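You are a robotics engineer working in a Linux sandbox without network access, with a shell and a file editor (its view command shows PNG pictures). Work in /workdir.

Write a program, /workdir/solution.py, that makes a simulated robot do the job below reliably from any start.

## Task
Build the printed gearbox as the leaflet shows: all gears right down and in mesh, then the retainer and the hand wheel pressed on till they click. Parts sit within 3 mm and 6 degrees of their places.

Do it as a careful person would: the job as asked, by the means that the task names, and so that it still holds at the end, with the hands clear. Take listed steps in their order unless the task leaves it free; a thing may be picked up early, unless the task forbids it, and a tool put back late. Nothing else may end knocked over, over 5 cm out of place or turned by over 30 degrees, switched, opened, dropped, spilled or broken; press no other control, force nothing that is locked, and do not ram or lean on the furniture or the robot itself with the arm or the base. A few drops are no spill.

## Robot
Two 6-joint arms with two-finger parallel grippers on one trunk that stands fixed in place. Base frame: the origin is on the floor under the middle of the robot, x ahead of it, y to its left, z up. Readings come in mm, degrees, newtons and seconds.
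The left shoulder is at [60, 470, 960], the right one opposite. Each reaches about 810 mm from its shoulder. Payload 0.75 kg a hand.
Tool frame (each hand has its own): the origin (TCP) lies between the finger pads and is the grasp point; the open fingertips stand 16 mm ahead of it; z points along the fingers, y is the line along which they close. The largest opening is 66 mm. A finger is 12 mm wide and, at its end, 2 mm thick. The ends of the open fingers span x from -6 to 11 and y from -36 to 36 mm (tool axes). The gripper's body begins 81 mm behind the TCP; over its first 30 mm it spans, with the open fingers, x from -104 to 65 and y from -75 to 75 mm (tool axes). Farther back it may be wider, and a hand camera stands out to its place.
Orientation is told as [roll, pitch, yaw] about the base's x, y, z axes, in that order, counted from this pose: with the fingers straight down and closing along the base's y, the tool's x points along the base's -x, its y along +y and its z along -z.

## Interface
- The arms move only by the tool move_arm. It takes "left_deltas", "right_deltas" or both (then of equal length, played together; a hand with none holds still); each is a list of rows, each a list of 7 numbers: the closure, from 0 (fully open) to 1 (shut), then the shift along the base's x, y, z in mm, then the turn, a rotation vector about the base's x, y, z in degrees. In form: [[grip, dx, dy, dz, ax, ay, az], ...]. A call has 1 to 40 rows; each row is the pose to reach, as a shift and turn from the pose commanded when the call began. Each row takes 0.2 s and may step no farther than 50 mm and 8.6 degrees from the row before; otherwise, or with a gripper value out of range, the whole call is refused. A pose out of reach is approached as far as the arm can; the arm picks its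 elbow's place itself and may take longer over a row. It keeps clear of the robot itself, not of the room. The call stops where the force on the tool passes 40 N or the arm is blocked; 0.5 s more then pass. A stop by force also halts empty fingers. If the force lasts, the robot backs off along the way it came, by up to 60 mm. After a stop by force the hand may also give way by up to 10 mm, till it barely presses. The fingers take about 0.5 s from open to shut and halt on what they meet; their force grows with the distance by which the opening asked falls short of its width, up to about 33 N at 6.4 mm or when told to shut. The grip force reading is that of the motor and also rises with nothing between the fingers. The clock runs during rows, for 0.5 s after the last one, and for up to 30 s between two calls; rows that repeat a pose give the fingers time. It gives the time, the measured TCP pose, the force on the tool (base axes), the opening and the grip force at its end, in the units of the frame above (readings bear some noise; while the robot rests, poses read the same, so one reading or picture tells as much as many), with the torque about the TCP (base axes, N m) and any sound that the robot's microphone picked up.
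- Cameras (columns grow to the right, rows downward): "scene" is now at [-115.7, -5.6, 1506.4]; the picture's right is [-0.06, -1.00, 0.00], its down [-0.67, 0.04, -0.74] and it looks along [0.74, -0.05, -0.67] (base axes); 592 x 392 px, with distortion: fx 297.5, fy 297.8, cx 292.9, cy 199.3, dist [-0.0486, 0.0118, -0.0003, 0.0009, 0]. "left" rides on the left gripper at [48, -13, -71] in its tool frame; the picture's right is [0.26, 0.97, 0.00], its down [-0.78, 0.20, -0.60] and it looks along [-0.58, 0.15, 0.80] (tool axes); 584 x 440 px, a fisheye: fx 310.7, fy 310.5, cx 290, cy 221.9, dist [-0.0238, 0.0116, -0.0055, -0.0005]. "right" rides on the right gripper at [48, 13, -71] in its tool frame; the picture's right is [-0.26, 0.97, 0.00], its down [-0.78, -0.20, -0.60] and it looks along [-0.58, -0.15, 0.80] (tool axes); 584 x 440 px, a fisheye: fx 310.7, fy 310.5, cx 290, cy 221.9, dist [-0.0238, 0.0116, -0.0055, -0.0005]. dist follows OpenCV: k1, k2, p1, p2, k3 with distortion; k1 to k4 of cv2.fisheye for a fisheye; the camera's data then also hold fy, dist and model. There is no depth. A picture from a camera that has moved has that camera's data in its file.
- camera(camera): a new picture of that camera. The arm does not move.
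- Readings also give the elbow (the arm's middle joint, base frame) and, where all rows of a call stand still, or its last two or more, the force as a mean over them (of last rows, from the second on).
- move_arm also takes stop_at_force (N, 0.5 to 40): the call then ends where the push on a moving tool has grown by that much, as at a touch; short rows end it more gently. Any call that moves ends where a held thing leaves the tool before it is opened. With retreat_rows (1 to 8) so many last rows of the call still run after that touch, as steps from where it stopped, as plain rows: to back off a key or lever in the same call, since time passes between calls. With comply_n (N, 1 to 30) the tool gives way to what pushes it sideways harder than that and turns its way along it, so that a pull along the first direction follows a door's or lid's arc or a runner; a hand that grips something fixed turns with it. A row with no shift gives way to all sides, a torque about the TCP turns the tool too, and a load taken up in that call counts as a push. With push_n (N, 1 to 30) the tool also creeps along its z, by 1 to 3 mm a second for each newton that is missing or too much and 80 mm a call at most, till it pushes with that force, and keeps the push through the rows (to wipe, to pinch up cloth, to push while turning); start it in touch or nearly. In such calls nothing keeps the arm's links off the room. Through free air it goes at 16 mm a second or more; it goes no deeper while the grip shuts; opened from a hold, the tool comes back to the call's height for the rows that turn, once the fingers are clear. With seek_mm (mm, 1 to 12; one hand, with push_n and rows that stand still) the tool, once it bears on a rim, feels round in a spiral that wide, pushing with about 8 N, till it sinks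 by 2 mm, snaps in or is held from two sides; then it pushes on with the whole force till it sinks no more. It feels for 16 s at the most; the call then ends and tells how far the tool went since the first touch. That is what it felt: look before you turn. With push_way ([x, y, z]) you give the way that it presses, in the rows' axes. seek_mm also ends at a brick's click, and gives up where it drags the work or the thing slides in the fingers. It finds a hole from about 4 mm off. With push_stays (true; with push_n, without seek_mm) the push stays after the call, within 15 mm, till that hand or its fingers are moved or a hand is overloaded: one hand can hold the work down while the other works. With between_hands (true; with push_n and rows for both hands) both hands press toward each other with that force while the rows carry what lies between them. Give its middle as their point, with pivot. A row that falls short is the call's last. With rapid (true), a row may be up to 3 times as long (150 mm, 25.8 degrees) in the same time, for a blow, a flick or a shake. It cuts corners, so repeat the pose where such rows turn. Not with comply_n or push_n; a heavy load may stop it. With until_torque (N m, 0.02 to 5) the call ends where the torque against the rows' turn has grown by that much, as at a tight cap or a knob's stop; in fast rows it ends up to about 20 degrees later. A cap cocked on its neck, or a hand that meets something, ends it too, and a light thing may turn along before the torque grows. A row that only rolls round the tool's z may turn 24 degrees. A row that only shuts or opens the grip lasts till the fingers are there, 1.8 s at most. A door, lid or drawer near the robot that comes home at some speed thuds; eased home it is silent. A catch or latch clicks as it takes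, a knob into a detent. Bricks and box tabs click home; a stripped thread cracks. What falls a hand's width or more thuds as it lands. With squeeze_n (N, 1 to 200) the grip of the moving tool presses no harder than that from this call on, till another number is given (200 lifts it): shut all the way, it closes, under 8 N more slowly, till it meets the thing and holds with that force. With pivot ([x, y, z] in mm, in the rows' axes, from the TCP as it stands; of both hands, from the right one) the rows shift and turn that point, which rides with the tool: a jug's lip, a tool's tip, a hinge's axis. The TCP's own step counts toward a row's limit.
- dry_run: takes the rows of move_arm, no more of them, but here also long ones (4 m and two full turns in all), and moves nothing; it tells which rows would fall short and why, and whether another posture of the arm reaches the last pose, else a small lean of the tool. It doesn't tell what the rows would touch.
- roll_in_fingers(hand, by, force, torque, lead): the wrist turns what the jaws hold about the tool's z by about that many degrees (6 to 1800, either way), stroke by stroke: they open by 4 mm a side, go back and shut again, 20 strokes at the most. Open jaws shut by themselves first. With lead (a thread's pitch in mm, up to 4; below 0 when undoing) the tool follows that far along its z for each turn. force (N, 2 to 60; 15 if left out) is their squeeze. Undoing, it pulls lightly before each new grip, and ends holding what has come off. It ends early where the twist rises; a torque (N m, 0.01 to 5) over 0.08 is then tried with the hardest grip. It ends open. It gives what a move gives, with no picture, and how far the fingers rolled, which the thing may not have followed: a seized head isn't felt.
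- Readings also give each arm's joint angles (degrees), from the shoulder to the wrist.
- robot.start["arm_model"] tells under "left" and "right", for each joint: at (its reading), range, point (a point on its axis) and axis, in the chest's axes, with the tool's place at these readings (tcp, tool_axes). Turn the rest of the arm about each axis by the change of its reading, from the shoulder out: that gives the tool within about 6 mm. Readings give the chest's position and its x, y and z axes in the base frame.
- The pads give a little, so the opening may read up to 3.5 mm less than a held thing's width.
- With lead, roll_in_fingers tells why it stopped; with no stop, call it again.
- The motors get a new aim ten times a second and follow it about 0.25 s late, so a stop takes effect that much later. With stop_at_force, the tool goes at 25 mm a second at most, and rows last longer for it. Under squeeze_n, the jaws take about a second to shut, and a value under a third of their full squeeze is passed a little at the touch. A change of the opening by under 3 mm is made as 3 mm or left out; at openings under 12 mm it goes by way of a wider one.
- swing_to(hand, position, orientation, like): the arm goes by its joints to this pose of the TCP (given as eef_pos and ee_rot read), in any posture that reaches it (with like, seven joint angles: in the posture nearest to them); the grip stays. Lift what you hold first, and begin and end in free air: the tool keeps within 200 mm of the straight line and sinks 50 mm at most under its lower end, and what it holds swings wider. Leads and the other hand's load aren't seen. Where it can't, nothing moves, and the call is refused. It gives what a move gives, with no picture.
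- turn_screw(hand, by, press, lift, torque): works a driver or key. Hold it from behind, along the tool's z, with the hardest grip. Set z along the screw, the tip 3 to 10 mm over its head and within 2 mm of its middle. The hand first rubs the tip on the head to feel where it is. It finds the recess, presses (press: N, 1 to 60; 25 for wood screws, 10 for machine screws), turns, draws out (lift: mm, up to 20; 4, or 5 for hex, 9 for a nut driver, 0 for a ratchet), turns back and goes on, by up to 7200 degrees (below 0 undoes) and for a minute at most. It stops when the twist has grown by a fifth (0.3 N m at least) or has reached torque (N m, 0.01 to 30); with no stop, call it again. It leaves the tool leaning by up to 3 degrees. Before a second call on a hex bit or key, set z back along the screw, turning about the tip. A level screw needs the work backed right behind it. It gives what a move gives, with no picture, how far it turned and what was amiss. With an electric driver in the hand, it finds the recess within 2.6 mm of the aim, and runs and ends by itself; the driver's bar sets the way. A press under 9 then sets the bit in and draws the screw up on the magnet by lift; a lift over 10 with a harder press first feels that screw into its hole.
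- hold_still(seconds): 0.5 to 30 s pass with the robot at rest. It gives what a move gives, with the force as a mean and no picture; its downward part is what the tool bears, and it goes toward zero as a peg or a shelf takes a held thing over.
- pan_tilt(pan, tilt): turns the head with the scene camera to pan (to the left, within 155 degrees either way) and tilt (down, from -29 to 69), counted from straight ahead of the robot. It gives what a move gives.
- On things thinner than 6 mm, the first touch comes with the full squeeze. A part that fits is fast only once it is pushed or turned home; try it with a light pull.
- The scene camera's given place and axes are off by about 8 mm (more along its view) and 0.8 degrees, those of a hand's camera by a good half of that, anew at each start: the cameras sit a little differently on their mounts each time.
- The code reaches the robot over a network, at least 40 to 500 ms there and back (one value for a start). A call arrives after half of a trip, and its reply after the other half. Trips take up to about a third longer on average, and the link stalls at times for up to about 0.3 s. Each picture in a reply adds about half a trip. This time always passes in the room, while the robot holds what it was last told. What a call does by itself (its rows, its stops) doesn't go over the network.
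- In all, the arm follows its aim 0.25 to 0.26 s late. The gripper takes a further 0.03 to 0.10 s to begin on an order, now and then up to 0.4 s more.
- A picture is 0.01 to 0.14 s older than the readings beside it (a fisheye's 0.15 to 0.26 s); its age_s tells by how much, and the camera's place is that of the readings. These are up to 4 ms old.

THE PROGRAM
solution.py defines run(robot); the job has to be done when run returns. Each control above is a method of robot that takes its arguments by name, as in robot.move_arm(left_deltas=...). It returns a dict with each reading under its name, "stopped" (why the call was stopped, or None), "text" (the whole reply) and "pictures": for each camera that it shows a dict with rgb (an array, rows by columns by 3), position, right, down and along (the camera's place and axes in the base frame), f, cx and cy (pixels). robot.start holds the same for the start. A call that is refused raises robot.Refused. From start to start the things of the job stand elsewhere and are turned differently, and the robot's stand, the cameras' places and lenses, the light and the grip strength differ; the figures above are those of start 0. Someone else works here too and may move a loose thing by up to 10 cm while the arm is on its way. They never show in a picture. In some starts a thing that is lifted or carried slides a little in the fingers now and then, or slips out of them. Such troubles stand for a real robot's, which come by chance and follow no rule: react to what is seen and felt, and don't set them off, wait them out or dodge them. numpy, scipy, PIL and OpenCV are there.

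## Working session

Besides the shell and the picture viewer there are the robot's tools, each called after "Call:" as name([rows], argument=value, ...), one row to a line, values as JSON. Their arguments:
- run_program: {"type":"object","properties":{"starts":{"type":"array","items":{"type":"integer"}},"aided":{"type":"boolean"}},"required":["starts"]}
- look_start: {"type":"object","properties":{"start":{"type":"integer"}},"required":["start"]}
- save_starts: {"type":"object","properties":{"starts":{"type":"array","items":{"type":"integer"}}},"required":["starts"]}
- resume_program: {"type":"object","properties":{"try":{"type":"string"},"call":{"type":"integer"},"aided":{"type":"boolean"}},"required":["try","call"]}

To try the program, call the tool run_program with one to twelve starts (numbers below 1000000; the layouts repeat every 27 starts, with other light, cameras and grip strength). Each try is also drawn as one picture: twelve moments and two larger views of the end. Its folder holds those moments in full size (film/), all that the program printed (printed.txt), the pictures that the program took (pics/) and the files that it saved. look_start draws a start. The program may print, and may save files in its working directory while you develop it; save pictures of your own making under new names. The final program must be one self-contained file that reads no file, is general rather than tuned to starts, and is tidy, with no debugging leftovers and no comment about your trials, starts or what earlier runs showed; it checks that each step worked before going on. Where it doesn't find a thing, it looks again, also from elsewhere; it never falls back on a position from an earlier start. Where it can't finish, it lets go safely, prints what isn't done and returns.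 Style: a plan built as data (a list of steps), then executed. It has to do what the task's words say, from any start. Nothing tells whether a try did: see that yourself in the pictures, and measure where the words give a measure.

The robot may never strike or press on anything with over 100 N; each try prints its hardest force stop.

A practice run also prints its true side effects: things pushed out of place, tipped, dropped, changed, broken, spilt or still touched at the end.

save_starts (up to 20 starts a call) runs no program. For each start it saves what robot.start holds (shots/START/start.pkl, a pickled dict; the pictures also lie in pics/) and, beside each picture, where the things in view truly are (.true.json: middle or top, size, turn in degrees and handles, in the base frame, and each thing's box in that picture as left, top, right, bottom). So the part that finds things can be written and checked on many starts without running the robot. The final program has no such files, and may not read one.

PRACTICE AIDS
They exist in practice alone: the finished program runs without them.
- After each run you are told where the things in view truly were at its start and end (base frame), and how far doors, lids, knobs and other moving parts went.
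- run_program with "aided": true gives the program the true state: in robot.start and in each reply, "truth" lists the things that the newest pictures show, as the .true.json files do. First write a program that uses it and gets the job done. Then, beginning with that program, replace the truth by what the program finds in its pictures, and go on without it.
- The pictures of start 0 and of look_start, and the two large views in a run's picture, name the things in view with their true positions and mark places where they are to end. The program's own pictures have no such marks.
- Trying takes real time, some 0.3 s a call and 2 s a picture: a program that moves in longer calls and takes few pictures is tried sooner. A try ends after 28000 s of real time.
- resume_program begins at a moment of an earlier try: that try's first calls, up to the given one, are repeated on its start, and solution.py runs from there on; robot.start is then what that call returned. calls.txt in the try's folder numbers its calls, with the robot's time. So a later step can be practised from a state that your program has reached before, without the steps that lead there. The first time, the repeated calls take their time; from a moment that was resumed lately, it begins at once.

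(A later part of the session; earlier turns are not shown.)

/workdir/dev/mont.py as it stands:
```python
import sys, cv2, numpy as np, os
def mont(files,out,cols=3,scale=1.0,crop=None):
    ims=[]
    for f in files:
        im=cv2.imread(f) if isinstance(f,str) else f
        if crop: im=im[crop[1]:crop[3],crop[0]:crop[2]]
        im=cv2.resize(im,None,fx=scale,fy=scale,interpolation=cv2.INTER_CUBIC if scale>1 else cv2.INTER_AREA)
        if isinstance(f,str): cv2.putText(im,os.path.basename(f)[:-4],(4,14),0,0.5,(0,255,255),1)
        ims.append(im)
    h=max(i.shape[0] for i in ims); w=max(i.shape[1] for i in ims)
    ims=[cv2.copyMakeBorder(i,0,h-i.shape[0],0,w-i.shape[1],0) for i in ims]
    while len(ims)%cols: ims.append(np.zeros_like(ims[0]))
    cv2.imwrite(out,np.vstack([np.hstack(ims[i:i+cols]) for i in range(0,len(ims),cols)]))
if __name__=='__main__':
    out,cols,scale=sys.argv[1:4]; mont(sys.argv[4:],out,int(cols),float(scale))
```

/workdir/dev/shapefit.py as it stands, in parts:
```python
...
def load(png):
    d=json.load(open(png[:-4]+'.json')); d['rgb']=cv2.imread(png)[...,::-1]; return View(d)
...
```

```bash
cd /workdir; cat src/h_job.py; cat dev/trace.py
```

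```text
# ---------------------------------------------------------------- the work

PARK = {side: frame(leaning(-25 * sign, 15), [390, 340 * sign, 1000]) for side, sign in (("left", 1), ("right", -1))}
FIRST_LOOKS = [(330, 0, 15), (250, 35, 25), (230, -30, 25), (215, 0, 38)]  # distance, heading off the arm's line, lean


def find_base(view, near, within, levels):
    """The base's pose, as far as this picture tells it."""
    likeness, best, best_score = colour_maps(view, view.white)[BASE.colour], None, 0.5
    for level in levels:
        for peak in colour_peaks(view, likeness, BASE.shape, level, near, within)[:3]:
            body, score = identify(view, likeness, BASE.shape, peak, lambda _: level)
            if score > best_score:
                best, best_score = body, score
    return best


def calibrate(hands, sightings, base_pose):
    """Finds the joints' offsets and the base's pose from sightings (hand, joint readings, base in the camera's frame)."""
    mounts = [hand.mount for hand in hands]
    doubt = np.r_[30, 30, 30, 10, np.tile([0.4, 0.7, 0.7, 2, 2, 2, 0.4, 0.4, 0.4, 0.4, 0.4, 0.4], len(hands))]

    def unpack(x):
        for hand, mount, own in zip(hands, mounts, x[4:].reshape(-1, 12)):
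            hand.offsets, hand.mount = own[:6], twist(own[6:]) @ mount
        return frame(turn(z=yaw_of(base_pose) + x[3]), base_pose[:3, 3] + x[:3])

    def misses(x):
        base = unpack(x)
        gaps = np.array([difference(hand.tool_at(q) @ hand.mount @ seen, base) for hand, q, seen in sightings])
        gaps[:, 5] = wrap(gaps[:, 5], 120)
        return np.r_[(gaps / [0.8, 0.8, 0.8, 0.3, 0.3, 0.3]).ravel(), x / doubt]

    return unpack(least_squares(misses, np.zeros(len(doubt)), loss="soft_l1", f_scale=2, x_scale=doubt).x)


class Job:
    def __init__(self, robot):
        self.robot = robot
        self.hands = [Hand(robot, side) for side in ("left", "right")]
        self.bench = self.planner = None

    # getting about

    def travel(self, hand, goal):
        """Takes the hand to a pose by the lowest way that is clear."""
        for other in self.hands:
            if other is not hand and np.linalg.norm(other.tool[:3, 3] - PARK[other.side][:3, 3]) > 40:
                self.carry(other, PARK[other.side])
        self.carry(hand, goal)

    def carry(self, hand, goal):
        hand.drift = np.eye(4)
        room, start = Room(self.bench, hand.part), hand.tool
        points, margins = hand_cloud(round(hand.opening))
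        if hand.part:
            load = apply(hand.hold, hand.part.shape.skin[::3])
            points, margins = np.vstack([points, load]), np.r_[margins, np.zeros(len(load))]
        low, high = sorted([start[2, 3], goal[2, 3]])
        for level in [None, *np.arange(low + 15, high, 25), *(high + np.array([0, 12, 25, 40, 60, 85, 120]))]:
            ups, downs = [[shifted(p, UP * (z - p[2, 3])) for z in np.linspace(p[2, 3], max(level or 0, p[2, 3]), 4)] for p in (start, goal)]
            path = hand.solve(np.array(ups + downs[::-1]))
            path[:4] += hand.q - path[0]
            steps = int(np.linalg.norm(ups[-1][:3, 3] - downs[-1][:3, 3]) / 12 + np.abs(path[3] - path[4]).max() / 5) + 2
            across = (hand.tool_at(q) for q in np.linspace(path[3], path[4], steps))
            if path[:, 2].min() > 16 and all(room.gap(pose, (points, margins)) > 9 for pose in across):
                keep = np.abs(np.diff(path, axis=0)).max(1) > 1e-3
                if keep.any() and not hand.follow(list(path[1:][keep]), 28):
                    raise Trouble(f"the {hand.side} arm met something on its way")
                return
        raise Trouble(f"no clear way for the {hand.side} arm")

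    def viewpoint(self, hand, point, far, heading, lean, height):
        """The reachable pose nearest to the wish from which the hand sees a point, its fingertips this high over it."""
        options = []
        for turned, leaned, farther in itertools.product((0, -15, 15, -30, 30), (0, -10, 10, 20), (0, 25, 50, 90)):
            pose = hand.aiming(point, far + farther, bearing(point - hand.shoulder) + heading + turned, lean + leaned)
            if apply(pose, TIP)[2] > point[2] + height:
                options.append((strain(hand.solve(pose)) + abs(turned) / 30 + abs(leaned) / 20 + farther / 60, len(options), pose))
        if not options or min(options)[0] == np.inf:
            raise Trouble(f"the {hand.side} hand can't get a view")
        return min(options)[2]

    # looking

    def get_bearings(self):
        """Finds the base, learns how the arms and their cameras truly stand, and notes where the parts are."""
        for hand in self.hands:
            hand.set_opening(WIDEST)
            hand.swing(hand.solve(PARK[hand.side]))
        self.bench = Bench(self.spot_base())
        self.planner = Planner(self.bench, self.hands)
        sightings, views = [], []
        for hand in self.hands:
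            own = []
            for far, heading, lean in FIRST_LOOKS:
                self.travel(hand, self.viewpoint(hand, self.bench.base.pose[:3, 3], far, heading * hand.outward, lean, 105))
                own.append((hand, hand.q, hand.look()))
            mounts = []
            for _, q, view in own:
                view.pose = hand.mount
                mounts.append(fit_mount(view, hand.opening))
            good = [untwist(inverse(hand.mount) @ m) for m, sharp in mounts if sharp > 0.85 * max(s for _, s in mounts)]
            hand.mount = hand.mount @ twist(np.median(good, axis=0))
            for _, q, view in own:
                view.pose, view.fingers = hand.tool_at(q) @ hand.mount, hand.fingers()
                base = find_base(view, self.bench.base.pose[:3, 3], 70, [self.bench.base.pose[2, 3]])
                if base:
                    base.doubt = (10, 10, 10, 5, 5, 5)
                    fit(view, [base])
                    base.pose = spun(base.pose, wrap(yaw_of(base.pose), 120) - yaw_of(base.pose))
                    sightings.append((hand, q, base.local(view)))
            views += own
            if sum(s[0] is hand for s in sightings) < 2:
                raise Trouble(f"the {hand.side} hand doesn't see the base")
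        hand, q, seen = sightings[0]
        self.bench.base.pose = self.bench.board.pose = calibrate(self.hands, sightings, hand.tool_at(q) @ hand.mount @ seen)
        for hand, q, view in views:
            view.pose, view.fingers = hand.tool_at(q) @ hand.mount, hand.fingers()
            self.anchor(view)
        for _, _, view in views[:: len(FIRST_LOOKS)]:
            self.bench.board.doubt = (6, 6, 0.01, 0.01, 0.01, 1)
            fit(view, [self.bench.board], None, (8, 6, 4, 3, 2))
        for _, _, view in views:
            self.bench.survey(view)

    def spot_base(self):
        for tilt in (None, 45, 55, 35):
            if tilt:
                self.robot.pan_tilt(pan=0, tilt=tilt)
            view = View(self.robot.camera(camera="scene")["pictures"]["scene"])
            view.white = white_of(view)
            base = find_base(view, np.array([500.0, 0, 0]), 300, (720, 750, 780))
            if base:
                return frame(at=base.pose[:3, 3])
        raise Trouble("the base is not to be seen")

    def anchor(self, view, load=None):
        """Corrects the camera's pose by the base and the placed parts; tells whether they showed well enough."""
        guess, placed = view.pose, self.bench.placed()
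        for part in placed:
            part.doubt = (0.1, 0.1, 0.3, 0.1, 0.1, 3)
        fixed = [self.bench.base, *placed]
        poses = [b.pose for b in fixed]
        shades = [Body(load.shape, load.pose, held=True, used=False)] if load else []
        for reaches in ((6, 5, 4, 3, 2, 1.5, 1.2, 1.2), (14, 12, 10, 8, 6, 4, 3, 2, 1.5, 1.2)):
            fit(view, fixed + shades, (3, 3, 3, 0.6, 0.6, 0.6), reaches)
            seen = sum(b.seen for b in fixed)
            if seen > 80 and sum(b.match * b.seen for b in fixed) / seen > 0.33:
                for part, pose in zip(placed, poses[1:]):
                    part.pose = frame(turn(z=yaw_of(part.pose)), pose[:3, 3])
                return True
            view.pose = guess
            for body, pose in zip(fixed, poses):
                body.pose = pose
        return False

    def search(self, kind):
        """Looks over the board and the table before it till the parts of this kind are all found."""
        for (x, y), lean in itertools.product(((-20, 150), (-20, -150), (-140, 120), (-140, -120), (0, 0), (-60, 260), (-60, -260)), (20,)):
            if len(self.bench.loose(kind)) + len(self.bench.placed(kind)) == kind.count:
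                return
            point = apply(self.bench.board.pose, np.array([x, y, 0.0]))
            hand = min(self.hands, key=lambda h: np.linalg.norm(point - h.shoulder))
            hand.set_opening(WIDEST)
            self.travel(hand, self.viewpoint(hand, point, 260, 0, lean, 130))
            self.bench.survey(hand.look())

    def weigh_up(self, hand, view, thorough):
        """Measures how the part sits in the fingers."""
        part, start = hand.part, inverse(hand.mount) @ hand.hold
        likeness = colour_maps(view, view.white)[part.kind.colour]
        pivots = [inverse(hand.mount) @ frame(at=TIP) @ frame(turn(y=a)) @ frame(at=-TIP) @ hand.hold for a in (0, -9, 9, -20, 20)]
        spins = (0, -10, 10) if part.shape.period == 30 else (0, -3.3, 3.3)
        tried, others = [], [Body(b.shape, b.pose, used=False) for b in [self.bench.base, *self.bench.placed()]]
        for guesses, reaches in (([start], (4, 3, 2, 1.5, 1.2, 1.2)), ([spun(p, s) for p in pivots for s in spins], (10, 8, 6, 4, 3, 2, 1.5, 1.2))):
            for guess in guesses:
                tried.append(Body(part.shape, guess, (3, 3, 3, 5, 5, 5), held=True))
                fit(view, [tried[-1], *others], None, reaches)
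            best = max(tried, key=lambda b: b.match)
            if not thorough and best.match > 0.85 * part.score:
                break
        if hand.opening < part.kind.width - 7 or colour_share(view, likeness, best, others)[0] < 0.45 or best.match < 0.2:
            raise Trouble(f"the {part.kind.name} is not in the fingers")
        hand.hold, part.score = hand.mount @ best.pose, best.match
        return best

    def sight(self, hand, thorough=False):
        """One picture of the held part over the base; gives the part's pose."""
        view = hand.look()
        if self.anchor(view, self.weigh_up(hand, view, thorough)):
            hand.drift = view.pose @ inverse(hand.tool @ hand.mount) @ hand.drift
        hand.part.pose = hand.tool @ hand.hold
        return hand.part.pose

    # handling

    def approach(self, kind):
        """Plans the next move, and brings the hand before its part with the part freshly measured."""
        fresh = None
        for _ in range(7):
            if not self.bench.loose(kind):
                self.search(kind)
            move = self.planner.choose(kind, [fresh] if fresh else self.bench.loose(kind))
            if move is None and fresh:
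                move = self.planner.choose(kind, self.bench.loose(kind))
            if move is None:
                raise Trouble(f"no way to take the {kind.name}")
            hand, wait = move.hand, before(move.grasp)
            gap = difference(wait, hand.tool)
            if move.part is fresh and np.linalg.norm(gap[:3]) < 30 and np.linalg.norm(gap[3:]) < 25:
                return move
            if hand.opening < move.opening - 1:
                hand.set_opening(move.opening)
            self.travel(hand, wait)
            expected = move.part.middle
            move.part.far = np.inf
            self.bench.survey(hand.look(), [kind])
            fresh = next((p for p in self.bench.loose(kind) if p.far < 220 and np.linalg.norm(p.middle - expected) < 25), None)
            if fresh is None:
                self.bench.parts = [p for p in self.bench.parts if p is not move.part]
                self.search(kind)
        raise Trouble(f"the {kind.name} doesn't stay where it is seen")

    def take(self, move):
        hand, part = move.hand, move.part
        hand.set_opening(move.opening)
        hand.move(before(move.grasp), 20)
        hand.move(move.grasp, 12)
        for _ in range(4):
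            view, start = hand.look(), part.pose
            part.doubt = (3, 3, 3, *[0.5 if tilt_of(start) < 4 else 4] * 2, 4)
            fit(view, [part], None, (8, 6, 4, 3, 2, 1.5, 1.2))
            if part.match < 0.2 or colour_share(view, colour_maps(view, view.white)[part.kind.colour], part)[0] < 0.5:
                hand.move(before(hand.tool))
                raise Trouble(f"the {part.kind.name} is not between the fingers")
            miss = (apply(inverse(hand.tool) @ move.grasp, TIP) - TIP) @ hand.tool[:3, :3].T
            if np.abs(miss).max() < 1.1:
                break
            hand.nudge(move.grasp, apply(hand.tool, TIP))
        hand.hold = inverse(hand.tool) @ part.pose
        hand.hold[1, 3] -= apply(hand.hold, apply(inverse(move.hold), TIP))[1]
        hand.set_opening(max(part.kind.width - 8, 0), 6)
        hand.part = part
        hand.move(shifted(hand.tool, UP * 22), 8)
        self.weigh_up(hand, hand.look(), True)

    def goal_for(self, move):
        """The held part's pose at its place: upright, in phase, and with the tool headed as planned."""
        hand, kind = move.hand, move.part.kind
        yaw = bearing((move.goal @ inverse(move.hold))[:3, 1]) - bearing(inverse(hand.hold)[:3, 1])
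        phase = self.bench.phase(kind) if move.home else None
        return frame(turn(z=yaw if phase is None else yaw + wrap(phase - yaw, kind.shape.period)), move.goal[:3, 3])

    def steer(self, move, height, speed=4.0, free=True):
        """Moves the held part to this height over its place."""
        hand = move.hand
        hand.nudge(shifted(self.goal_for(move), UP * height) @ inverse(hand.hold), (hand.tool @ hand.hold)[:3, 3], speed, free)

    def miss(self, move):
        return difference(self.sight(move.hand), self.goal_for(move))

    def thread(self, move):
        """Lowers the part over its place, lining it up before each thing that it has to fit."""
        hand, kind = move.hand, move.part.kind
        levels = [entry - kind.seat for entry in kind.entries]
        self.travel(hand, shifted(self.goal_for(move), UP * (levels[0] + 12)) @ inverse(hand.hold))
        miss = self.miss(move)
        for attempt in range(6):
            level = next((level for level in levels if level < miss[2] + 3), None)
            if level is None:
                return miss
            for height in (4, 3.5, 3, 3):
                self.steer(move, level + height, free=level == levels[0] and attempt == 0)
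                miss = self.miss(move)
                if np.linalg.norm(miss[:2]) < 0.9 and np.linalg.norm(miss[3:]) < 1.5:
                    break
            hand.seek(5, 3)
            miss = self.miss(move)
        raise Trouble(f"the {kind.name} doesn't go on")

    def press(self, hand, point):
        """Presses straight down, harder and harder, till it clicks; tells whether it did."""
        clicked = False
        for force in (6, 11, 16, 21, 26, 30, 33):
            moved = hand.bear(np.clip(hand.force - UP * force, -8, 8) * [0.7, 0.7, 1], point)
            clicked = "click" in hand.reply["text"]
            if clicked or not moved:
                break
        hand.bear(hand.force * 0.8, point)
        return clicked

    def let_go(self, hand):
        part, hand.part = hand.part, None
        hand.follow([hand.q], free=False)
        hand.set_opening(part.kind.width + 5)
        hand.move(shifted(hand.tool, UP * 30), 12)

    def inspect(self, hand):
        """Looks at the work from a little way off."""
        self.travel(hand, self.viewpoint(hand, self.bench.base.pose[:3, 3] + 20 * UP, 170, 0, 25, 55))
        view = hand.look()
        self.anchor(view)

    def deliver(self, move):
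        hand, part = move.hand, move.part
        if move.home:
            self.thread(move)
            if part.kind.clicks:
                self.press(hand, part.pose[:3, 3])
                self.miss(move)
            part.pose, part.seat = self.goal_for(move), move.goal[:3, 3]
            self.let_go(hand)
            self.inspect(hand)
            return
        self.travel(hand, shifted(self.goal_for(move), UP * 22) @ inverse(hand.hold))
        self.weigh_up(hand, hand.look(), False)
        self.steer(move, -1, free=False)
        part.pose, part.far = self.goal_for(move), np.inf
        self.let_go(hand)

    def install(self, kind):
        for _ in range(6):
            move = self.approach(kind)
            self.take(move)
            self.deliver(move)
            if move.home:
                return

    def park(self):
        for hand in self.hands:
            self.carry(hand, PARK[hand.side])


PLAN = [
    ("find the base and the parts", Job.get_bearings, ()),
    ("sun gear onto the centre pin", Job.install, (SUN,)),
    ("first planet gear onto a tall pin", Job.install, (PLANET,)),
    ("second planet gear onto a tall pin", Job.install, (PLANET,)),
    ("third planet gear onto a tall pin", Job.install, (PLANET,)),
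    ("ring gear round the planets", Job.install, (RING,)),
    ("retainer pressed on till it clicks", Job.install, (RETAINER,)),
    ("hand wheel pressed on till it clicks", Job.install, (WHEEL,)),
    ("hands clear", Job.park, ()),
]


def run(robot):
    job = Job(robot)
    for number, (_, action, arguments) in enumerate(PLAN):
        try:
            action(job, *arguments)
        except (Trouble, robot.Refused) as trouble:
            print(f"Stopped: {trouble}. Not done: {'; '.join(step[0] for step in PLAN[number:])}.")
            return
    print("The gearbox is built.")


# ======== development tracing
import pickle, time, traceback, os
np.set_printoptions(suppress=True, linewidth=220, precision=1)
_LOG = open('trace.txt', 'w'); _N = [0]; _JOB = [None]; _T0 = time.time(); _PICS = [0]; _CALLS = [0]; _STATES = []; _SIM = [0]; _TRUTH = [None]; _STEP = [0]
def _log(*a):
    print(f'[{_CALLS[0]} {time.time()-_T0-_SIM[0]:.0f}+{_SIM[0]:.0f}s]', *a, file=_LOG, flush=True)
def _draw(view, bodies, name):
    im = cv2.resize((((view.rgb[..., ::-1] / 255) ** 0.75) * 255).astype(np.uint8), None, fx=2, fy=2, interpolation=cv2.INTER_CUBIC)
    for b in bodies:
        i = edges_in_sight(view, b, bodies, 3000)
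        for u, v in view.project(apply(b.local(view), b.shape.point[i])): im[int(2*v+1), int(2*u+1)] = (255, 0, 255) if b.held else (0, 0, 255)
    cv2.imwrite(f'ov_{_CALLS[0]:03d}_{name}.jpg', im[:640, 200:1000], [cv2.IMWRITE_JPEG_QUALITY, 92])
def _wrap(cls, name, after=None, before_=None):
    f = getattr(cls, name)
    def g(*a, **k):
        if before_: before_(*a, **k)
        try: r = f(*a, **k)
        except Trouble as e:
            _log('TROUBLE in', name, e); raise
        if after: after(r, *a, **k)
        return r
    setattr(cls, name, g)
def _pp(p): return f'{p.kind.name[:6]} {p.pose[:3,3]} tilt {tilt_of(p.pose):.0f} yaw {yaw_of(p.pose):.0f} s{p.score:.2f} d{p.far:.0f}'
_VIEW = [None]; _LASTQ = [None]
def _look(r, h): _VIEW[0] = r; _STATES.append((_CALLS[0], h.side, r.pose.copy(), h.mount.copy(), h.opening, h.white, None if h.part is None else (h.part.kind.name, h.hold.copy()), _JOB[0].bench.base.pose.copy(), _JOB[0].bench.board.pose.copy(), [(p.kind.name, p.pose.copy(), p.seat) for p in _JOB[0].bench.parts]))
_wrap(Hand, 'look', _look)
_wrap(Job, '__init__', lambda r, j, rb: _JOB.__setitem__(0, j))
def _bear(r, j):
    _log('base', j.bench.base.pose[:3, 3], round(yaw_of(j.bench.base.pose), 2), 'board', j.bench.board.pose[:3, 3], *[(h.side, h.offsets, h.mount[:3, 3]) for h in j.hands])
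    for p in j.bench.parts: _log('  ', _pp(p))
_wrap(Job, 'get_bearings', _bear)
_wrap(Job, 'spot_base', lambda r, j: _log('spot', r[:3, 3]))
def _hl(t): return f'hd {bearing(t[:3,1])-90:.0f} ln {angle_between(t[:3,2],-UP):.0f}'
_wrap(Planner, 'choose', lambda m, *a: _log('plan', m and f'{m.hand.side} {_pp(m.part)} cost {m.cost:.1f} pick {_hl(m.grasp)} open {m.opening:.0f} -> {"home" if m.home else "spot"} {m.goal[:3,3]} {_hl(m.goal@inverse(m.hold))} q {m.hand.solve(m.goal@inverse(m.hold)).round()}'))
def _weigh(r, j, h, view, th):
    if th: _log('held', h.part.kind.name, f'm{r.match:.2f}', 'open', h.opening, 'change', untwist(inverse(_LASTQ[0]) @ h.hold), 'tip in part', apply(inverse(h.hold), TIP)); _draw(view, [r], 'held')
_wrap(Job, 'weigh_up', _weigh, lambda j, h, v, t: _LASTQ.__setitem__(0, h.hold.copy()))
def _miss(r, j, m):
    h = m.hand; b = j.bench
    _log('  miss', r, f'm{h.part.score:.2f} b{b.base.match:.2f}/{b.base.seen}', *[f'{p.match:.2f}' for p in b.placed()], 'F', h.force, 'slip', untwist(inverse(_LASTQ[0]) @ h.hold), _tr(h.part))
    _draw(_VIEW[0], [b.base, *b.placed(), Body(h.part.shape, inverse(h.mount) @ h.hold, held=True)], 'miss')
_wrap(Job, 'miss', _miss)
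_wrap(Job, 'steer', None, lambda j, m, h, *a, **k: _log(f' steer {h:.1f}'))
_wrap(Job, 'take'); _wrap(Job, 'approach'); _wrap(Job, 'carry')
_wrap(Hand, 'bear', lambda r, h, f, p: _log('  bear', f, '->', h.force, h.tool[:3, 3]))
_wrap(Job, 'search', None, lambda j, k: _log('search', k.name))
def _tr(part):
    if not _TRUTH[0]: return ''
    base = [t for t in _TRUTH[0] if t['name'] == 'gearbox base']
    own = [t for t in _TRUTH[0] if part.kind.name in t['name']]
    if not base or not own: return ''
    t = min(own, key=lambda t: np.linalg.norm(np.array(t['centre']) - part.middle))
    return f"TRUE {np.array(t['centre'])-[*base[0]['centre'][:2],750]} tilt {t['tilt']} yaw {t['yaw']} base {base[0]['centre'][:2]} {base[0]['yaw']}"
_wrap(Hand, 'seek', lambda r, h, *a: _log('  seek ->', h.force, 'lead', h.lead))
_wrap(Job, 'let_go', lambda r, j, h: _log('let go'))
def _insp(r, j, h, *a):
    b = j.bench; _draw(_VIEW[0], [b.base, *b.placed()], 'insp')
    _log('inspect', f'b{b.base.match:.2f}', *[f'{p.kind.name[:3]} y{yaw_of(p.pose):.1f} m{p.match:.2f} {_tr(p)};' for p in b.placed()[-1:]])
_wrap(Job, 'inspect', _insp)
_SHARED = {k.name: k for k in [BASE, *KINDS]} | {k.name + '_s': k.shape for k in [BASE, *KINDS]} | {'board': BOARD}
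def _snap(tag, *state):
    ids = {id(v): k for k, v in _SHARED.items()}
    with open(f'snap_{_CALLS[0]:03d}_{tag}.pkl', 'wb') as f:
        p = pickle.Pickler(f); p.persistent_id = lambda o: ids.get(id(o))
        p.dump((_STEP[0], _flat(state)))
_CLS = {c.__name__: c for c in (Job, Hand, Bench, Body, Part, Planner, Move)}
def _flat(state):
    objs = []
    def enc(o):
        if type(o).__name__ in _CLS:
            if not any(o is x for x, _ in objs):
                d = {}; objs.append((o, d))
                d.update({k: enc(v) for k, v in o.__dict__.items() if k != 'reply'})
            return ('@', next(i for i, (x, _) in enumerate(objs) if x is o))
        if isinstance(o, list): return [enc(v) for v in o]
        return o
    top = enc(list(state))
    return top, [(type(o).__name__, d) for o, d in objs]
def _unflat(top, objs):
    made = [object.__new__(_CLS[n]) for n, _ in objs]
    def dec(o):
        if isinstance(o, tuple) and len(o) == 2 and isinstance(o[0], str) and o[0] == '@': return made[o[1]]
        if isinstance(o, list): return [dec(v) for v in o]
        return o
    for m, (_, d) in zip(made, objs): m.__dict__.update({k: dec(v) for k, v in d.items()})
    return dec(top)
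_wrap(Job, 'deliver', None, lambda j, m: _snap('deliver', j, m))
def _step(n, name):
    def f(job, *a):
        _STEP[0] = n; _log('==', PLAN[n][0]); _snap('step', job)
        return getattr(job, name)(*a)
    return f
_NAMES = {'find': 'get_bearings', 'hands': 'park', 'check': 'check'}
PLAN[:] = [(t, _step(n, _NAMES.get(t.split()[0], 'install')), a) for n, (t, f, a) in enumerate(PLAN)]
class _Robot:
    def __init__(s, r): s.r = r; s.start = r.start; s.Refused = r.Refused
    def __getattr__(s, n):
        def f(**k):
            _CALLS[0] += 1; t = time.time()
            o = getattr(s.r, n)(**k); _SIM[0] += time.time() - t
            if n == 'camera': _TRUTH[0] = o.get('truth')
            extra = [l for l in o['text'].split('\n') if not l.startswith(('t:', 'left_', 'right_', 'chest', 'head', 'left joints', 'right joints', 'stops so far'))]
            if n != 'camera' and extra: _log('SAID', [e.replace('the commanded pose is now the measured one', 'CM')[:130] for e in extra])
            return o
        return f
_run = run
def run(robot):
    robot = _SHARED['robot'] = _Robot(robot)
    try:
        if _RESUME:
            u = pickle.Unpickler(open(_RESUME, 'rb')); u.persistent_load = _SHARED.__getitem__
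            step, flat = u.load(); job, *rest = _unflat(*flat); _JOB[0] = job; _STEP[0] = step
            _CALLS[0] = int(os.path.basename(_RESUME).split('_')[1])
            if rest:
                job.deliver(*rest); step += rest[0].home
            for _, action, arguments in PLAN[step:step + _COUNT]: action(job, *arguments)
        else: _run(robot)
    except Exception: traceback.print_exc(file=_LOG); print(traceback.format_exc()[-600:])
    pickle.dump(_STATES, open('states.pkl', 'wb')); _log('end')
```

View /workdir/start0/pics/000_scene.png

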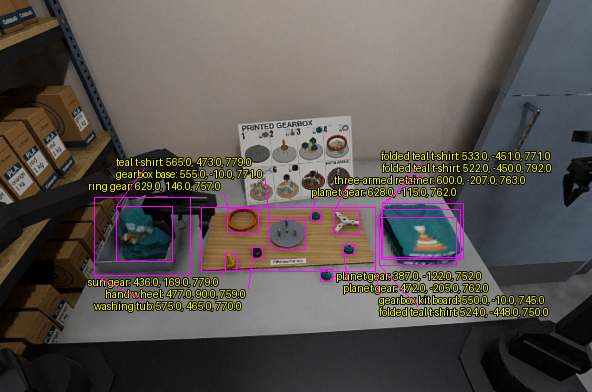

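```bash
cd /workdir; ls v | tail -60 | tr '\n' ' '; ls dev | tr '\n' ' '; cat dev/off.py; cat dev/ed.py; cat dev/t43.py; python3 -c "
import json;d=json.load(open('shots/3/pics/000_scene.true.json'));print(d)"
```

```text
007_start20.png 007_start3.png a.png b.png m.png m0.png o78.png o81.png o94.png planet.png retainer.png sun.png wheel.png z0.png base.py cam.py cams.pkl ed.py items.pkl items2.pkl kin.py lib.py mont.py off.py shapefit.py shapes.py t1.py t10.py t11.py t12.py t13.py t14.py t15.py t16.py t17.py t18.py t2.py t3.py t4.py t40.py t41.py t42.py t43.py t44.py t5.py t6.py t7.py t8.py t9.py trace.py x1.py x2.py x3.py zoom.py """offline helpers: rebuild the views of a run"""
import sys, os, json, pickle, glob
os.environ['OMP_NUM_THREADS']='1'
sys.path.insert(0,'/workdir/dev')
from lib import *
import lib
from mont import mont
np.set_printoptions(suppress=True, linewidth=220, precision=2)
KIND={k.name:k for k in KINDS}
def pic(png):
    j=json.load(open(png[:-4]+'.json')); j['rgb']=cv2.imread(png)[...,::-1].copy()
    for a,b in(('fx','f'),):
        if b not in j: j[b]=j[a]
    return j
def looks(run):
    run='/workdir/runs/'+run
    st=pickle.load(open(run+'/states.pkl','rb'))
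    files=[f for f in sorted(glob.glob(run+'/pics/*.png')) if not f.endswith('scene.png') and not os.path.basename(f).startswith('000')]
    files=files[-len(st):]
    out={}
    for f,(call,side,pose,mount,opening,white,held,base,board,parts) in zip(files,st):
        assert side in f
        out[call]=dict(f=f,side=side,pose=pose,mount=mount,opening=opening,white=white,held=held,base=base,board=board,parts=parts)
    return out
def setup(L):
    v=View(pic(L['f']),L['pose'].copy()); v.white=L['white']
    v.fingers=[Body(s,inverse(L['mount'])@frame(at=[0,sg*L['opening']/2,0]),held=True) for s,sg in zip(FINGERS,(1,-1))]
    b=Bench(L['base'].copy()); b.board.pose=L['board'].copy()
    for n,p,seat in L['parts']: b.parts.append(Part(KIND[n].shape,p.copy(),kind=KIND[n],seat=seat,score=0.8))
    held=None if L['held'] is None else Body(KIND[L['held'][0]].shape,inverse(L['mount'])@L['held'][1],(3,3,3,5,5,5),held=True)
    return v,b,held
def draw(view,bodies,z=2,crop=None,gamma=0.7):
    im=cv2.resize((((view.rgb[...,::-1]/255)**gamma)*255).astype(np.uint8),None,fx=z,fy=z,interpolation=cv2.INTER_CUBIC)
    for b in bodies:
        if not b.used: continue
        i=edges_in_sight(view,b,bodies,3000)
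        for u,w in view.project(apply(b.local(view),b.shape.point[i])):
            cv2.circle(im,(int(z*(u+.5)),int(z*(w+.5))),1 if z>3 else 0,(255,0,255) if b.held else (0,0,255),-1)
    if crop: im=im[crop[1]*z:crop[3]*z,crop[0]*z:crop[2]*z]
    return im
def sub(f,a,b):
    f='/workdir/'+f; s=open(f).read(); assert s.count(a)==1,(f,a,s.count(a)); open(f,'w').write(s.replace(a,b))
def between(f,a,b,new):
    f='/workdir/'+f; s=open(f).read(); i=s.index(a); j=s.index(b,i) if b else len(s); open(f,'w').write(s[:i]+new+s[j:])
from off import *
def loads(q):
    a=np.radians([q[1]+11.2,q[1]+q[2]]); 
    p,ax,pl=chain(q,np.zeros(3))
    # lever arms (m) of elbow, wrist and hand about each joint
    pts=[pl[2],pl[4],p[:3,3]-0.11e3*p[:3,2]]
    return np.array([[np.cross(pt-pl[j],-UP)@ax[j]/1000 for pt in pts] for j in range(6)])
for run in ('016_start3','016_start28'):
  log=pickle.load(open(f'../runs/{run}/log.pkl','rb'))
  for side in ('left','right'):
    R=[r for r in log if r[0]==side]
    X=[];Y=[];W=[];Q=[];tags=[]
    for i in range(2,len(R)):
        s,tag,aim,q,F,T,sh=R[i]; dq=q-R[i-1][3]
        X.append(loads(q)); Y.append(aim-q); W.append(np.sign(aim-R[i-1][2])*(np.abs(dq)>0.25)); Q.append(q); tags.append(tag)
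    X,Y,W,Q=map(np.array,(X,Y,W,Q)); tags=np.array(tags)
    print(run,side,len(Y),'q2 range',Q[:,1].min(),Q[:,1].max())
    res=np.zeros_like(Y)
    for j in range(6):
        g={1:0.3*X[:,1,0]+0.3*X[:,1,1]+0.6*X[:,1,2],2:0.3*X[:,2,1]+0.6*X[:,2,2]}.get(j,X[:,j,2])
        A=np.c_[np.ones(len(g)),g,W[:,j],W[:,j]*np.abs(g)] if j in (1,2) else np.c_[np.ones(len(g)),g,W[:,j]] if j in(3,4) else np.c_[np.ones(len(g)),W[:,j]]
        ok=W[:,j]!=0
        c=np.linalg.lstsq(A[ok],Y[ok,j],rcond=None)[0]; res[:,j]=Y[:,j]-A@c
        print('  j',j+1,c,'g range',g.min().round(2),g.max().round(2),'sd',res[ok,j].std().round(2))
    ok=(W!=0).all(1)
    C=np.array([jacobian(q,np.zeros(3))@r for q,r in zip(Q,res)])
    print('  cart sd',C[ok].std(0),ok.sum())
    if side=='left' and run=='016_start3':
        for t,q,r,c,w in list(zip(tags,Q,res,C,W))[:22]: print(f'   {t:5}',q.round(0),w.astype(int),r,c.round(1))
{'time_s': 0.0, 'things': [{'name': 'sun gear', 'centre': [437.0, 183.0, 779.0], 'size': [34.0, 34.0, 58.0], 'yaw': 179.0, 'tilt': 0, 'foot_top_z': [750.0, 808.0], 'box': [207, 246, 219, 262]}, {'name': 'planet gear', 'centre': [405.0, -97.0, 752.0], 'size': [34.0, 34.0, 24.0], 'yaw': 91.0, 'tilt': 0, 'foot_top_z': [740.0, 764.0], 'box': [296, 251, 308, 262]}, {'name': 'planet gear', 'centre': [472.0, -205.0, 762.0], 'size': [34.0, 34.0, 24.0], 'yaw': -73.0, 'tilt': 0, 'foot_top_z': [750.0, 774.0], 'box': [326, 230, 336, 240]}, {'name': 'planet gear', 'centre': [628.0, -115.0, 762.0], 'size': [34.0, 34.0, 24.0], 'yaw': -56.0, 'tilt': 0, 'foot_top_z': [750.0, 774.0], 'box': [293, 201, 302, 210]}, {'name': 'ring gear', 'centre': [606.0, 140.0, 757.0], 'size': [108.0, 108.0, 14.0], 'yaw': -78.0, 'tilt': 0, 'foot_top_z': [750.0, 764.0], 'box': [213, 204, 244, 229]}, {'name': 'three-armed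 retainer', 'centre': [600.0, -206.0, 763.0], 'size': [100.0, 86.0, 26.0], 'yaw': -70.0, 'tilt': 0, 'foot_top_z': [750.0, 775.0], 'box': [316, 199, 340, 221]}, {'name': 'hand wheel', 'centre': [503.0, 115.0, 759.0], 'size': [34.0, 34.0, 19.0], 'yaw': 8.0, 'tilt': 0, 'foot_top_z': [750.0, 769.0], 'box': [229, 233, 240, 243]}, {'name': 'gearbox base', 'centre': [555.0, -10.0, 771.0], 'size': [122.0, 122.0, 42.0], 'yaw': -90.0, 'tilt': 0, 'foot_top_z': [750.0, 792.0], 'box': [253, 209, 289, 237]}, {'name': 'gearbox kit board', 'centre': [550.0, -10.0, 745.0], 'size': [540.0, 250.0, 10.0], 'yaw': -90.0, 'tilt': 0, 'foot_top_z': [740.0, 750.0], 'box': [188, 194, 356, 266]}, {'name': 'folded teal t-shirt', 'centre': [522.0, -450.0, 792.0], 'size': [215.0, 244.0, 21.0], 'yaw': -90.0, 'tilt': 0, 'foot_top_z': [781.0, 802.0], 'box': [361, 187, 437, 237]}, {'name': 'teal t-shirt', 'centre': [565.0, 474.0, 779.0], 'corners': [[497.0, 365.0, 748.0], [665.0, 446.0, 750.0], [632.0, 568.0, 754.0], [480.0, 512.0, 754.0]], 'top_z': 872.0, 'own_corners': [[560.0, 393.0, 746.0], [542.0, 469.0, 745.0], [663.0, 490.0, 745.0], [492.0, 413.0, 747.0]], 'lies_open': 0.17, 'neck': [618.0, 564.0, 745.0], 'box': [100, 204, 158, 259]}, {'name': 'folded teal t-shirt', 'centre': [533.0, -451.0, 771.0], 'size': [215.0, 244.0, 21.0], 'yaw': -89.0, 'tilt': 0, 'foot_top_z': [759.0, 783.0], 'box': [359, 194, 435, 241]}, {'name': 'washing tub', 'centre': [575.0, 465.0, 770.0], 'size': [288.0, 218.0, 60.0], 'yaw': 0.0, 'tilt': 0, 'foot_top_z': [740.0, 800.0], 'box': [79, 194, 171, 275]}, {'name': 'folded teal t-shirt', 'centre': [525.0, -447.0, 750.0], 'size': [215.0, 244.0, 21.0], 'yaw': -91.0, 'tilt': 0, 'foot_top_z': [738.0, 762.0], 'box': [358, 203, 431, 246]}]}
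```

```bash
cd /workdir; ls runs/018_start3 runs/017_start3 | tr '\n' ' '; echo; cat runs/018_start3/trace.txt | cut -c1-260 | tail -50
```

```text
runs/017_start3: calls.txt film film.png log.pkl pics printed.txt solution.py  runs/018_start3: calls.txt film film.png log.pkl pics printed.txt solution.py cat: runs/018_start3/trace.txt: No such file or directory
```

```bash
cd /workdir; ls runs/*/ -d | tr '\n' ' '; cat dev/mont.py; cat runs/011_start3/trace.txt | cut -c1-240 | head -70
```

```text
runs/002_start1/ runs/004_start0/ runs/005_start0/ runs/006_start20/ runs/006_start3/ runs/007_start20/ runs/007_start3/ runs/008_start20/ runs/008_start3/ runs/009_start3/ runs/010_start3/ runs/011_start3/ runs/012_start3/ runs/013_start20/ runs/013_start3/ runs/014_start20/ runs/014_start3/ runs/015_start3/ runs/016_start28/ runs/016_start3/ runs/017_start3/ runs/018_start3/ import sys, cv2, numpy as np, os
def mont(files,out,cols=3,scale=1.0,crop=None):
    ims=[]
    for f in files:
        im=cv2.imread(f) if isinstance(f,str) else f
        if crop: im=im[crop[1]:crop[3],crop[0]:crop[2]]
        im=cv2.resize(im,None,fx=scale,fy=scale,interpolation=cv2.INTER_CUBIC if scale>1 else cv2.INTER_AREA)
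        if isinstance(f,str): cv2.putText(im,os.path.basename(f)[:-4],(4,14),0,0.5,(0,255,255),1)
        ims.append(im)
    h=max(i.shape[0] for i in ims); w=max(i.shape[1] for i in ims)
    ims=[cv2.copyMakeBorder(i,0,h-i.shape[0],0,w-i.shape[1],0) for i in ims]
    while len(ims)%cols: ims.append(np.zeros_like(ims[0]))
    cv2.imwrite(out,np.vstack([np.hstack(ims[i:i+cols]) for i in range(0,len(ims),cols)]))
if __name__=='__main__':
    out,cols,scale=sys.argv[1:4]; mont(sys.argv[4:],out,int(cols),float(scale))
[0 0+0s] == find the base and the parts
[5 1+5s] spot [555.6 -19.4 745.2]
[22 19+36s] base [555.8  -6.  752. ] 0.35 board [549.   -2.4 752. ] ('left', array([0.3, 0.1, 0.1, 0.3, 0.1, 0.5]), array([ 47.2, -10.7, -69.6])) ('right', array([ 0.1,  0.1,  0.1,  1.2, -1.7, -3.3]), array([ 46.1,  14.2, -73.6]))
[22 20+36s]    sun ge [434.1 181.1 756.1] tilt 14 yaw 10 s0.93 d257
[22 20+36s]    planet [406.7 -92.6 740.9] tilt 0 yaw 2 s0.95 d236
[22 20+36s]    planet [ 474.5 -200.4  750.5] tilt 0 yaw 16 s0.94 d270
[22 20+36s]    planet [ 628.8 -110.5  751. ] tilt 0 yaw 5 s0.89 d218
[22 20+36s]    ring g [605.8 144.4 748.4] tilt 0 yaw 3 s0.64 d193
[22 20+36s]    retain [ 592.2 -205.7  748.4] tilt 0 yaw 20 s0.93 d259
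[22 20+36s]    hand w [ 535.3 -333.2  765.2] tilt 154 yaw 11 s0.86 d387
[22 20+36s] == sun gear onto the centre pin
[22 20+36s] plan left sun ge [434.1 181.1 756.1] tilt 14 yaw 10 s0.93 d257 cost 0.6 pick hd -75 ln 27 open 34 -> home [555.8  -6.  760.5] hd -50 ln 40 q [-43.  55.  57. -11.  28.  14.]
[25 20+51s] plan left sun ge [436.8 186.  750.8] tilt 0 yaw -1 s0.86 d138 cost 0.6 pick hd -6 ln 40 open 34 -> home [555.8  -6.  760.5] hd -40 ln 40 q [-45.  55.  57.   6.  28. -10.]
[27 21+57s] plan left sun ge [437.3 185.5 750.8] tilt 1 yaw 28 s0.85 d138 cost 0.1 pick hd -7 ln 41 open 34 -> home [555.8  -6.  760.5] hd -40 ln 40 q [-45.  55.  57.   6.  28. -10.]
[34 21+70s] held sun gear m0.58 open 10.4 change [-0.9 -0.   0.   0.2  1.5 -0.1] tip in part [ 5.1 -3.5 40.7]
[36 21+78s]   miss [-3.3  2.6 21.   0.8  0.4 -0.1] m0.57 b0.69/645 F [-2.8  2.9  1.2] slip [ 0.   0.2  0.   0.1 -0.2  0.2] TRUE [-3.  2. 60.] tilt 1 yaw 145.0 base [555.0, -10.0] -90.0
[36 21+78s]  steer 18.8
[38 21+80s]   miss [ 2.2 -0.8 21.8  0.1  0.3  0.2] m0.57 b0.67/609 F [-1.4  2.   0.7] slip [ 0.  -0.  -0.1  0.2  0.4  0.1] TRUE [ 3. -1. 61.] tilt 1 yaw 146.0 base [555.0, -10.0] -90.0
[38 21+80s]  steer 18.3
[40 21+82s]   miss [ 1.3 -1.3 19.9  0.2  0.1  0.3] m0.58 b0.67/622 F [ 0.7 -0.3  1.7] slip [ 0.1  0.  -0.   0.1 -0.   0.1] TRUE [ 2. -2. 59.] tilt 1 yaw 146.0 base [555.0, -10.0] -90.0
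[40 21+82s]  steer 17.8
[42 21+85s]   miss [-0.2 -0.2 16.3  0.2  0.   0.1] m0.59 b0.69/647 F [ 0.5 -1.2  1.2] slip [-0.1  0.   0.1 -0.1 -0.2 -0. ] TRUE [ 0. -1. 55.] tilt 1 yaw 146.0 base [555.0, -10.0] -90.0
[43 21+91s] SAID ['the left tool went since the first touch: [1.2, -0.6, -13.0]', 'stopped in row 5 (left hand): it sank and bears again, or is held from two sides; CM']
[43 21+91s]   seek -> [-0.4 -0.4  3.4] lead [ 0.1 -1.4 -0.3 -0.1 -0.1  0.2]
[44 21+93s]   miss [-0.8  0.6  0.4  1.1  1.2  0.5] m0.55 b0.68/690 F [-0.4 -0.4  3.4] slip [-1.4  1.2  0.1  1.2  1.4  1.1] TRUE [ 0. -1. 39.] tilt 1 yaw 147.0 base [556.0, -10.0] -90.0
[47 21+100s] let go
[49 21+103s] inspect b0.69 sun y-2.7 m0.65 TRUE [ 0. -1. 39.] tilt 0 yaw 147.0 base [556.0, -10.0] -90.0;
[49 21+103s] == first planet gear onto a tall pin
[49 36+103s] plan right planet [ 474.5 -200.4  750.5] tilt 0 yaw 16 s0.94 d270 cost 3.6 pick hd 8 ln 45 open 38 -> home [585.8  -5.8 760.5] hd 10 ln 45 q [ 49.  65.  43. -43.  43.  67.]
[52 41+117s] plan right planet [ 473.5 -201.1  751. ] tilt 1 yaw 17 s0.79 d138 cost 3.3 pick hd 9 ln 46 open 38 -> home [585.8  -5.8 760.5] hd 10 ln 45 q [ 49.  65.  43. -43.  43.  67.]
[57 41+126s] TROUBLE in take the planet gear is not between the fingers
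[57 41+126s] end
```

```bash
cd /workdir; for r in 012_start3 013_start3 014_start3 015_start3; do echo "#### $r"; cat runs/$r/trace.txt 2>/dev/null| cut -c1-230 | tail -24; done; ls runs/015_start3 runs/012_start3 runs/011_start3| tr '\n' ' '
```

```text
#### 012_start3
  File "solution.py", line 1489, in g
    try: r = f(*a, **k)
             ~^^^^^^^^^
  File "solution.py", line 1422, in deliver
    self.thread(move)
    ~~~~~~~~~~~^^^^^^
  File "solution.py", line 1389, in thread
    miss = self.miss(move)
  File "solution.py", line 1489, in g
    try: r = f(*a, **k)
             ~^^^^^^^^^
  File "solution.py", line 1375, in miss
    return difference(self.sight(move.hand), self.goal_for(move))
                      ~~~~~~~~~~^^^^^^^^^^^
  File "solution.py", line 1305, in sight
    if self.anchor(view, self.weigh_up(hand, view, thorough)):
                         ~~~~~~~~~~~~~^^^^^^^^^^^^^^^^^^^^^^
  File "solution.py", line 1489, in g
    try: r = f(*a, **k)
             ~^^^^^^^^^
  File "solution.py", line 1298, in weigh_up
    raise Trouble(f"the {part.kind.name} is not in the fingers")
<run_path>.Trouble: the planet gear is not in the fingers
[79 102+92s] end
#### 013_start3
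#### 014_start3
#### 015_start3
runs/011_start3: calls.txt film film.png ov_034_held.jpg ov_036_miss.jpg ov_038_miss.jpg ov_040_miss.jpg ov_042_miss.jpg ov_044_miss.jpg ov_049_insp.jpg pics printed.txt snap_000_step.pkl snap_022_step.pkl snap_034_deliver.pkl snap_049_step.pkl solution.py states.pkl trace.txt  runs/012_start3: calls.txt film film.png ov_065_held.jpg ov_067_miss.jpg ov_069_miss.jpg ov_071_miss.jpg ov_073_miss.jpg ov_075_miss.jpg ov_077_miss.jpg pics printed.txt snap_049_step.pkl snap_065_deliver.pkl solution.py states.pkl trace.txt  runs/015_start3: calls.txt film film.png printed.txt solution.py 
```

```bash
cd /workdir; head -32 runs/012_start3/trace.txt | cut -c1-220; python3 dev/mont.py v/m.png 3 0.6 runs/012_start3/ov_0{65,67,73,77}*.jpg runs/011_start3/ov_0{42,49}*.jpg
```

```text
[49 80+0s] == first planet gear onto a tall pin
[49 95+0s] plan right planet [ 474.5 -200.4  750.5] tilt 0 yaw 16 s0.94 d270 cost 3.6 pick hd 8 ln 45 open 38 -> home [585.8  -5.8 760.5] hd 10 ln 45 q [ 49.  65.  43. -43.  43.  67.]
[52 101+15s] plan right planet [ 473.9 -201.3  750.9] tilt 1 yaw 17 s0.83 d130 cost 3.3 pick hd 9 ln 46 open 38 -> home [585.8  -5.8 760.5] hd 10 ln 45 q [ 49.  65.  43. -43.  43.  67.]
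[65 102+34s] held planet gear m0.57 open 14.8 change [-0.1 -0.  -0.4 -1.  -1.5 -0.1] tip in part [ 3.8 -0.7 17. ]
[67 102+42s]   miss [-3.8 -5.4 33.7 -1.3  2.1 -0.4] m0.61 b0.75/391 0.55 F [-5.  -5.4  1.2] slip [-0.1  0.  -0.3  0.5  1.2 -0.2] TRUE [27. -6. 56.] tilt 3 yaw -72.0 base [556.0, -10.0] -90.0
[67 102+42s]  steer 35.9
[69 102+45s]   miss [ 3.4 -0.4 39.8  0.1  1.5 -0.3] m0.58 b0.79/288 0.60 F [1.8 1.7 0.8] slip [-0.1  0.  -0.   0.3  1.7  0.1] TRUE [34. -1. 62.] tilt 1 yaw -72.0 base [556.0, -10.0] -90.0
[69 102+45s]  steer 35.4
[71 102+48s]   miss [ 0.1  0.6 31.4 -0.5 -0.5  0.4] m0.63 b0.78/387 0.55 F [ 6.5  6.8 -3.4] slip [ 0.  -0.  -0.  -0.6 -0.6 -0. ] TRUE [30.  0. 54.] tilt 1 yaw -72.0 base [556.0, -10.0] -90.0
[72 102+75s] SAID ['the right tool went since the first touch: [-2.8, -6.1, -7.7]', 'stopped in row 5 (right hand): it sank and bears again, or is held from two sides; CM']
[72 102+75s]   seek -> [0.6 1.5 0.4] lead [-0.  -2.1  0.4 -0.7 -0.6  0.7]
[73 102+76s]   miss [ 0.1  0.4 24.6  1.2 -0.1  3.7] m0.57 b0.69/443 0.44 F [0.6 1.5 0.4] slip [-1.4  0.1  0.3  0.3  2.5  3.5] TRUE [31.  0. 47.] tilt 2 yaw -71.0 base [556.0, -12.0] -91.0
[73 102+76s]  steer 16.0
[75 102+80s]   miss [ 1.1  3.3 35.8  0.5  0.9 -1.2] m0.65 b0.77/322 0.54 F [-3.8 -5.1  0.6] slip [ 0.  -0.1  0.  -0.   2.4 -2.2] TRUE [32.  3. 58.] tilt 1 yaw -74.0 base [557.0, -12.0] -91.0
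[75 102+80s]  steer 15.5
[77 102+85s]   miss [ 3.7  4.9 32.1  0.2 -0.6  0.8] m0.60 b0.74/339 0.54 F [1.1 1.7 3.3] slip [-0.3  0.1 -0.  -0.1  0.9  0.8] TRUE [34.  5. 54.] tilt 1 yaw -72.0 base [557.0, -12.0] -91.0
[77 102+85s]  steer 15.0
[79 102+92s] TROUBLE in weigh_up the planet gear is not in the fingers
[79 102+92s] TROUBLE in miss the planet gear is not in the fingers
[79 102+92s] TROUBLE in deliver the planet gear is not in the fingers
Traceback (most recent call last):
  File "solution.py", line 1588, in run
    for _, action, arguments in PLAN[step:step + _COUNT]: action(job, *arguments)
                                                          ~~~~~~^^^^^^^^^^^^^^^^^
  File "solution.py", line 1563, in f
    return getattr(job, name)(*a)
           ~~~~~~~~~~~~~~~~~~^^^^
  File "solution.py", line 1440, in install
    self.deliver(move)
    ~~~~~~~~~~~~^^^^^^
  File "solution.py", line 1489, in g
    try: r = f(*a, **k)
```

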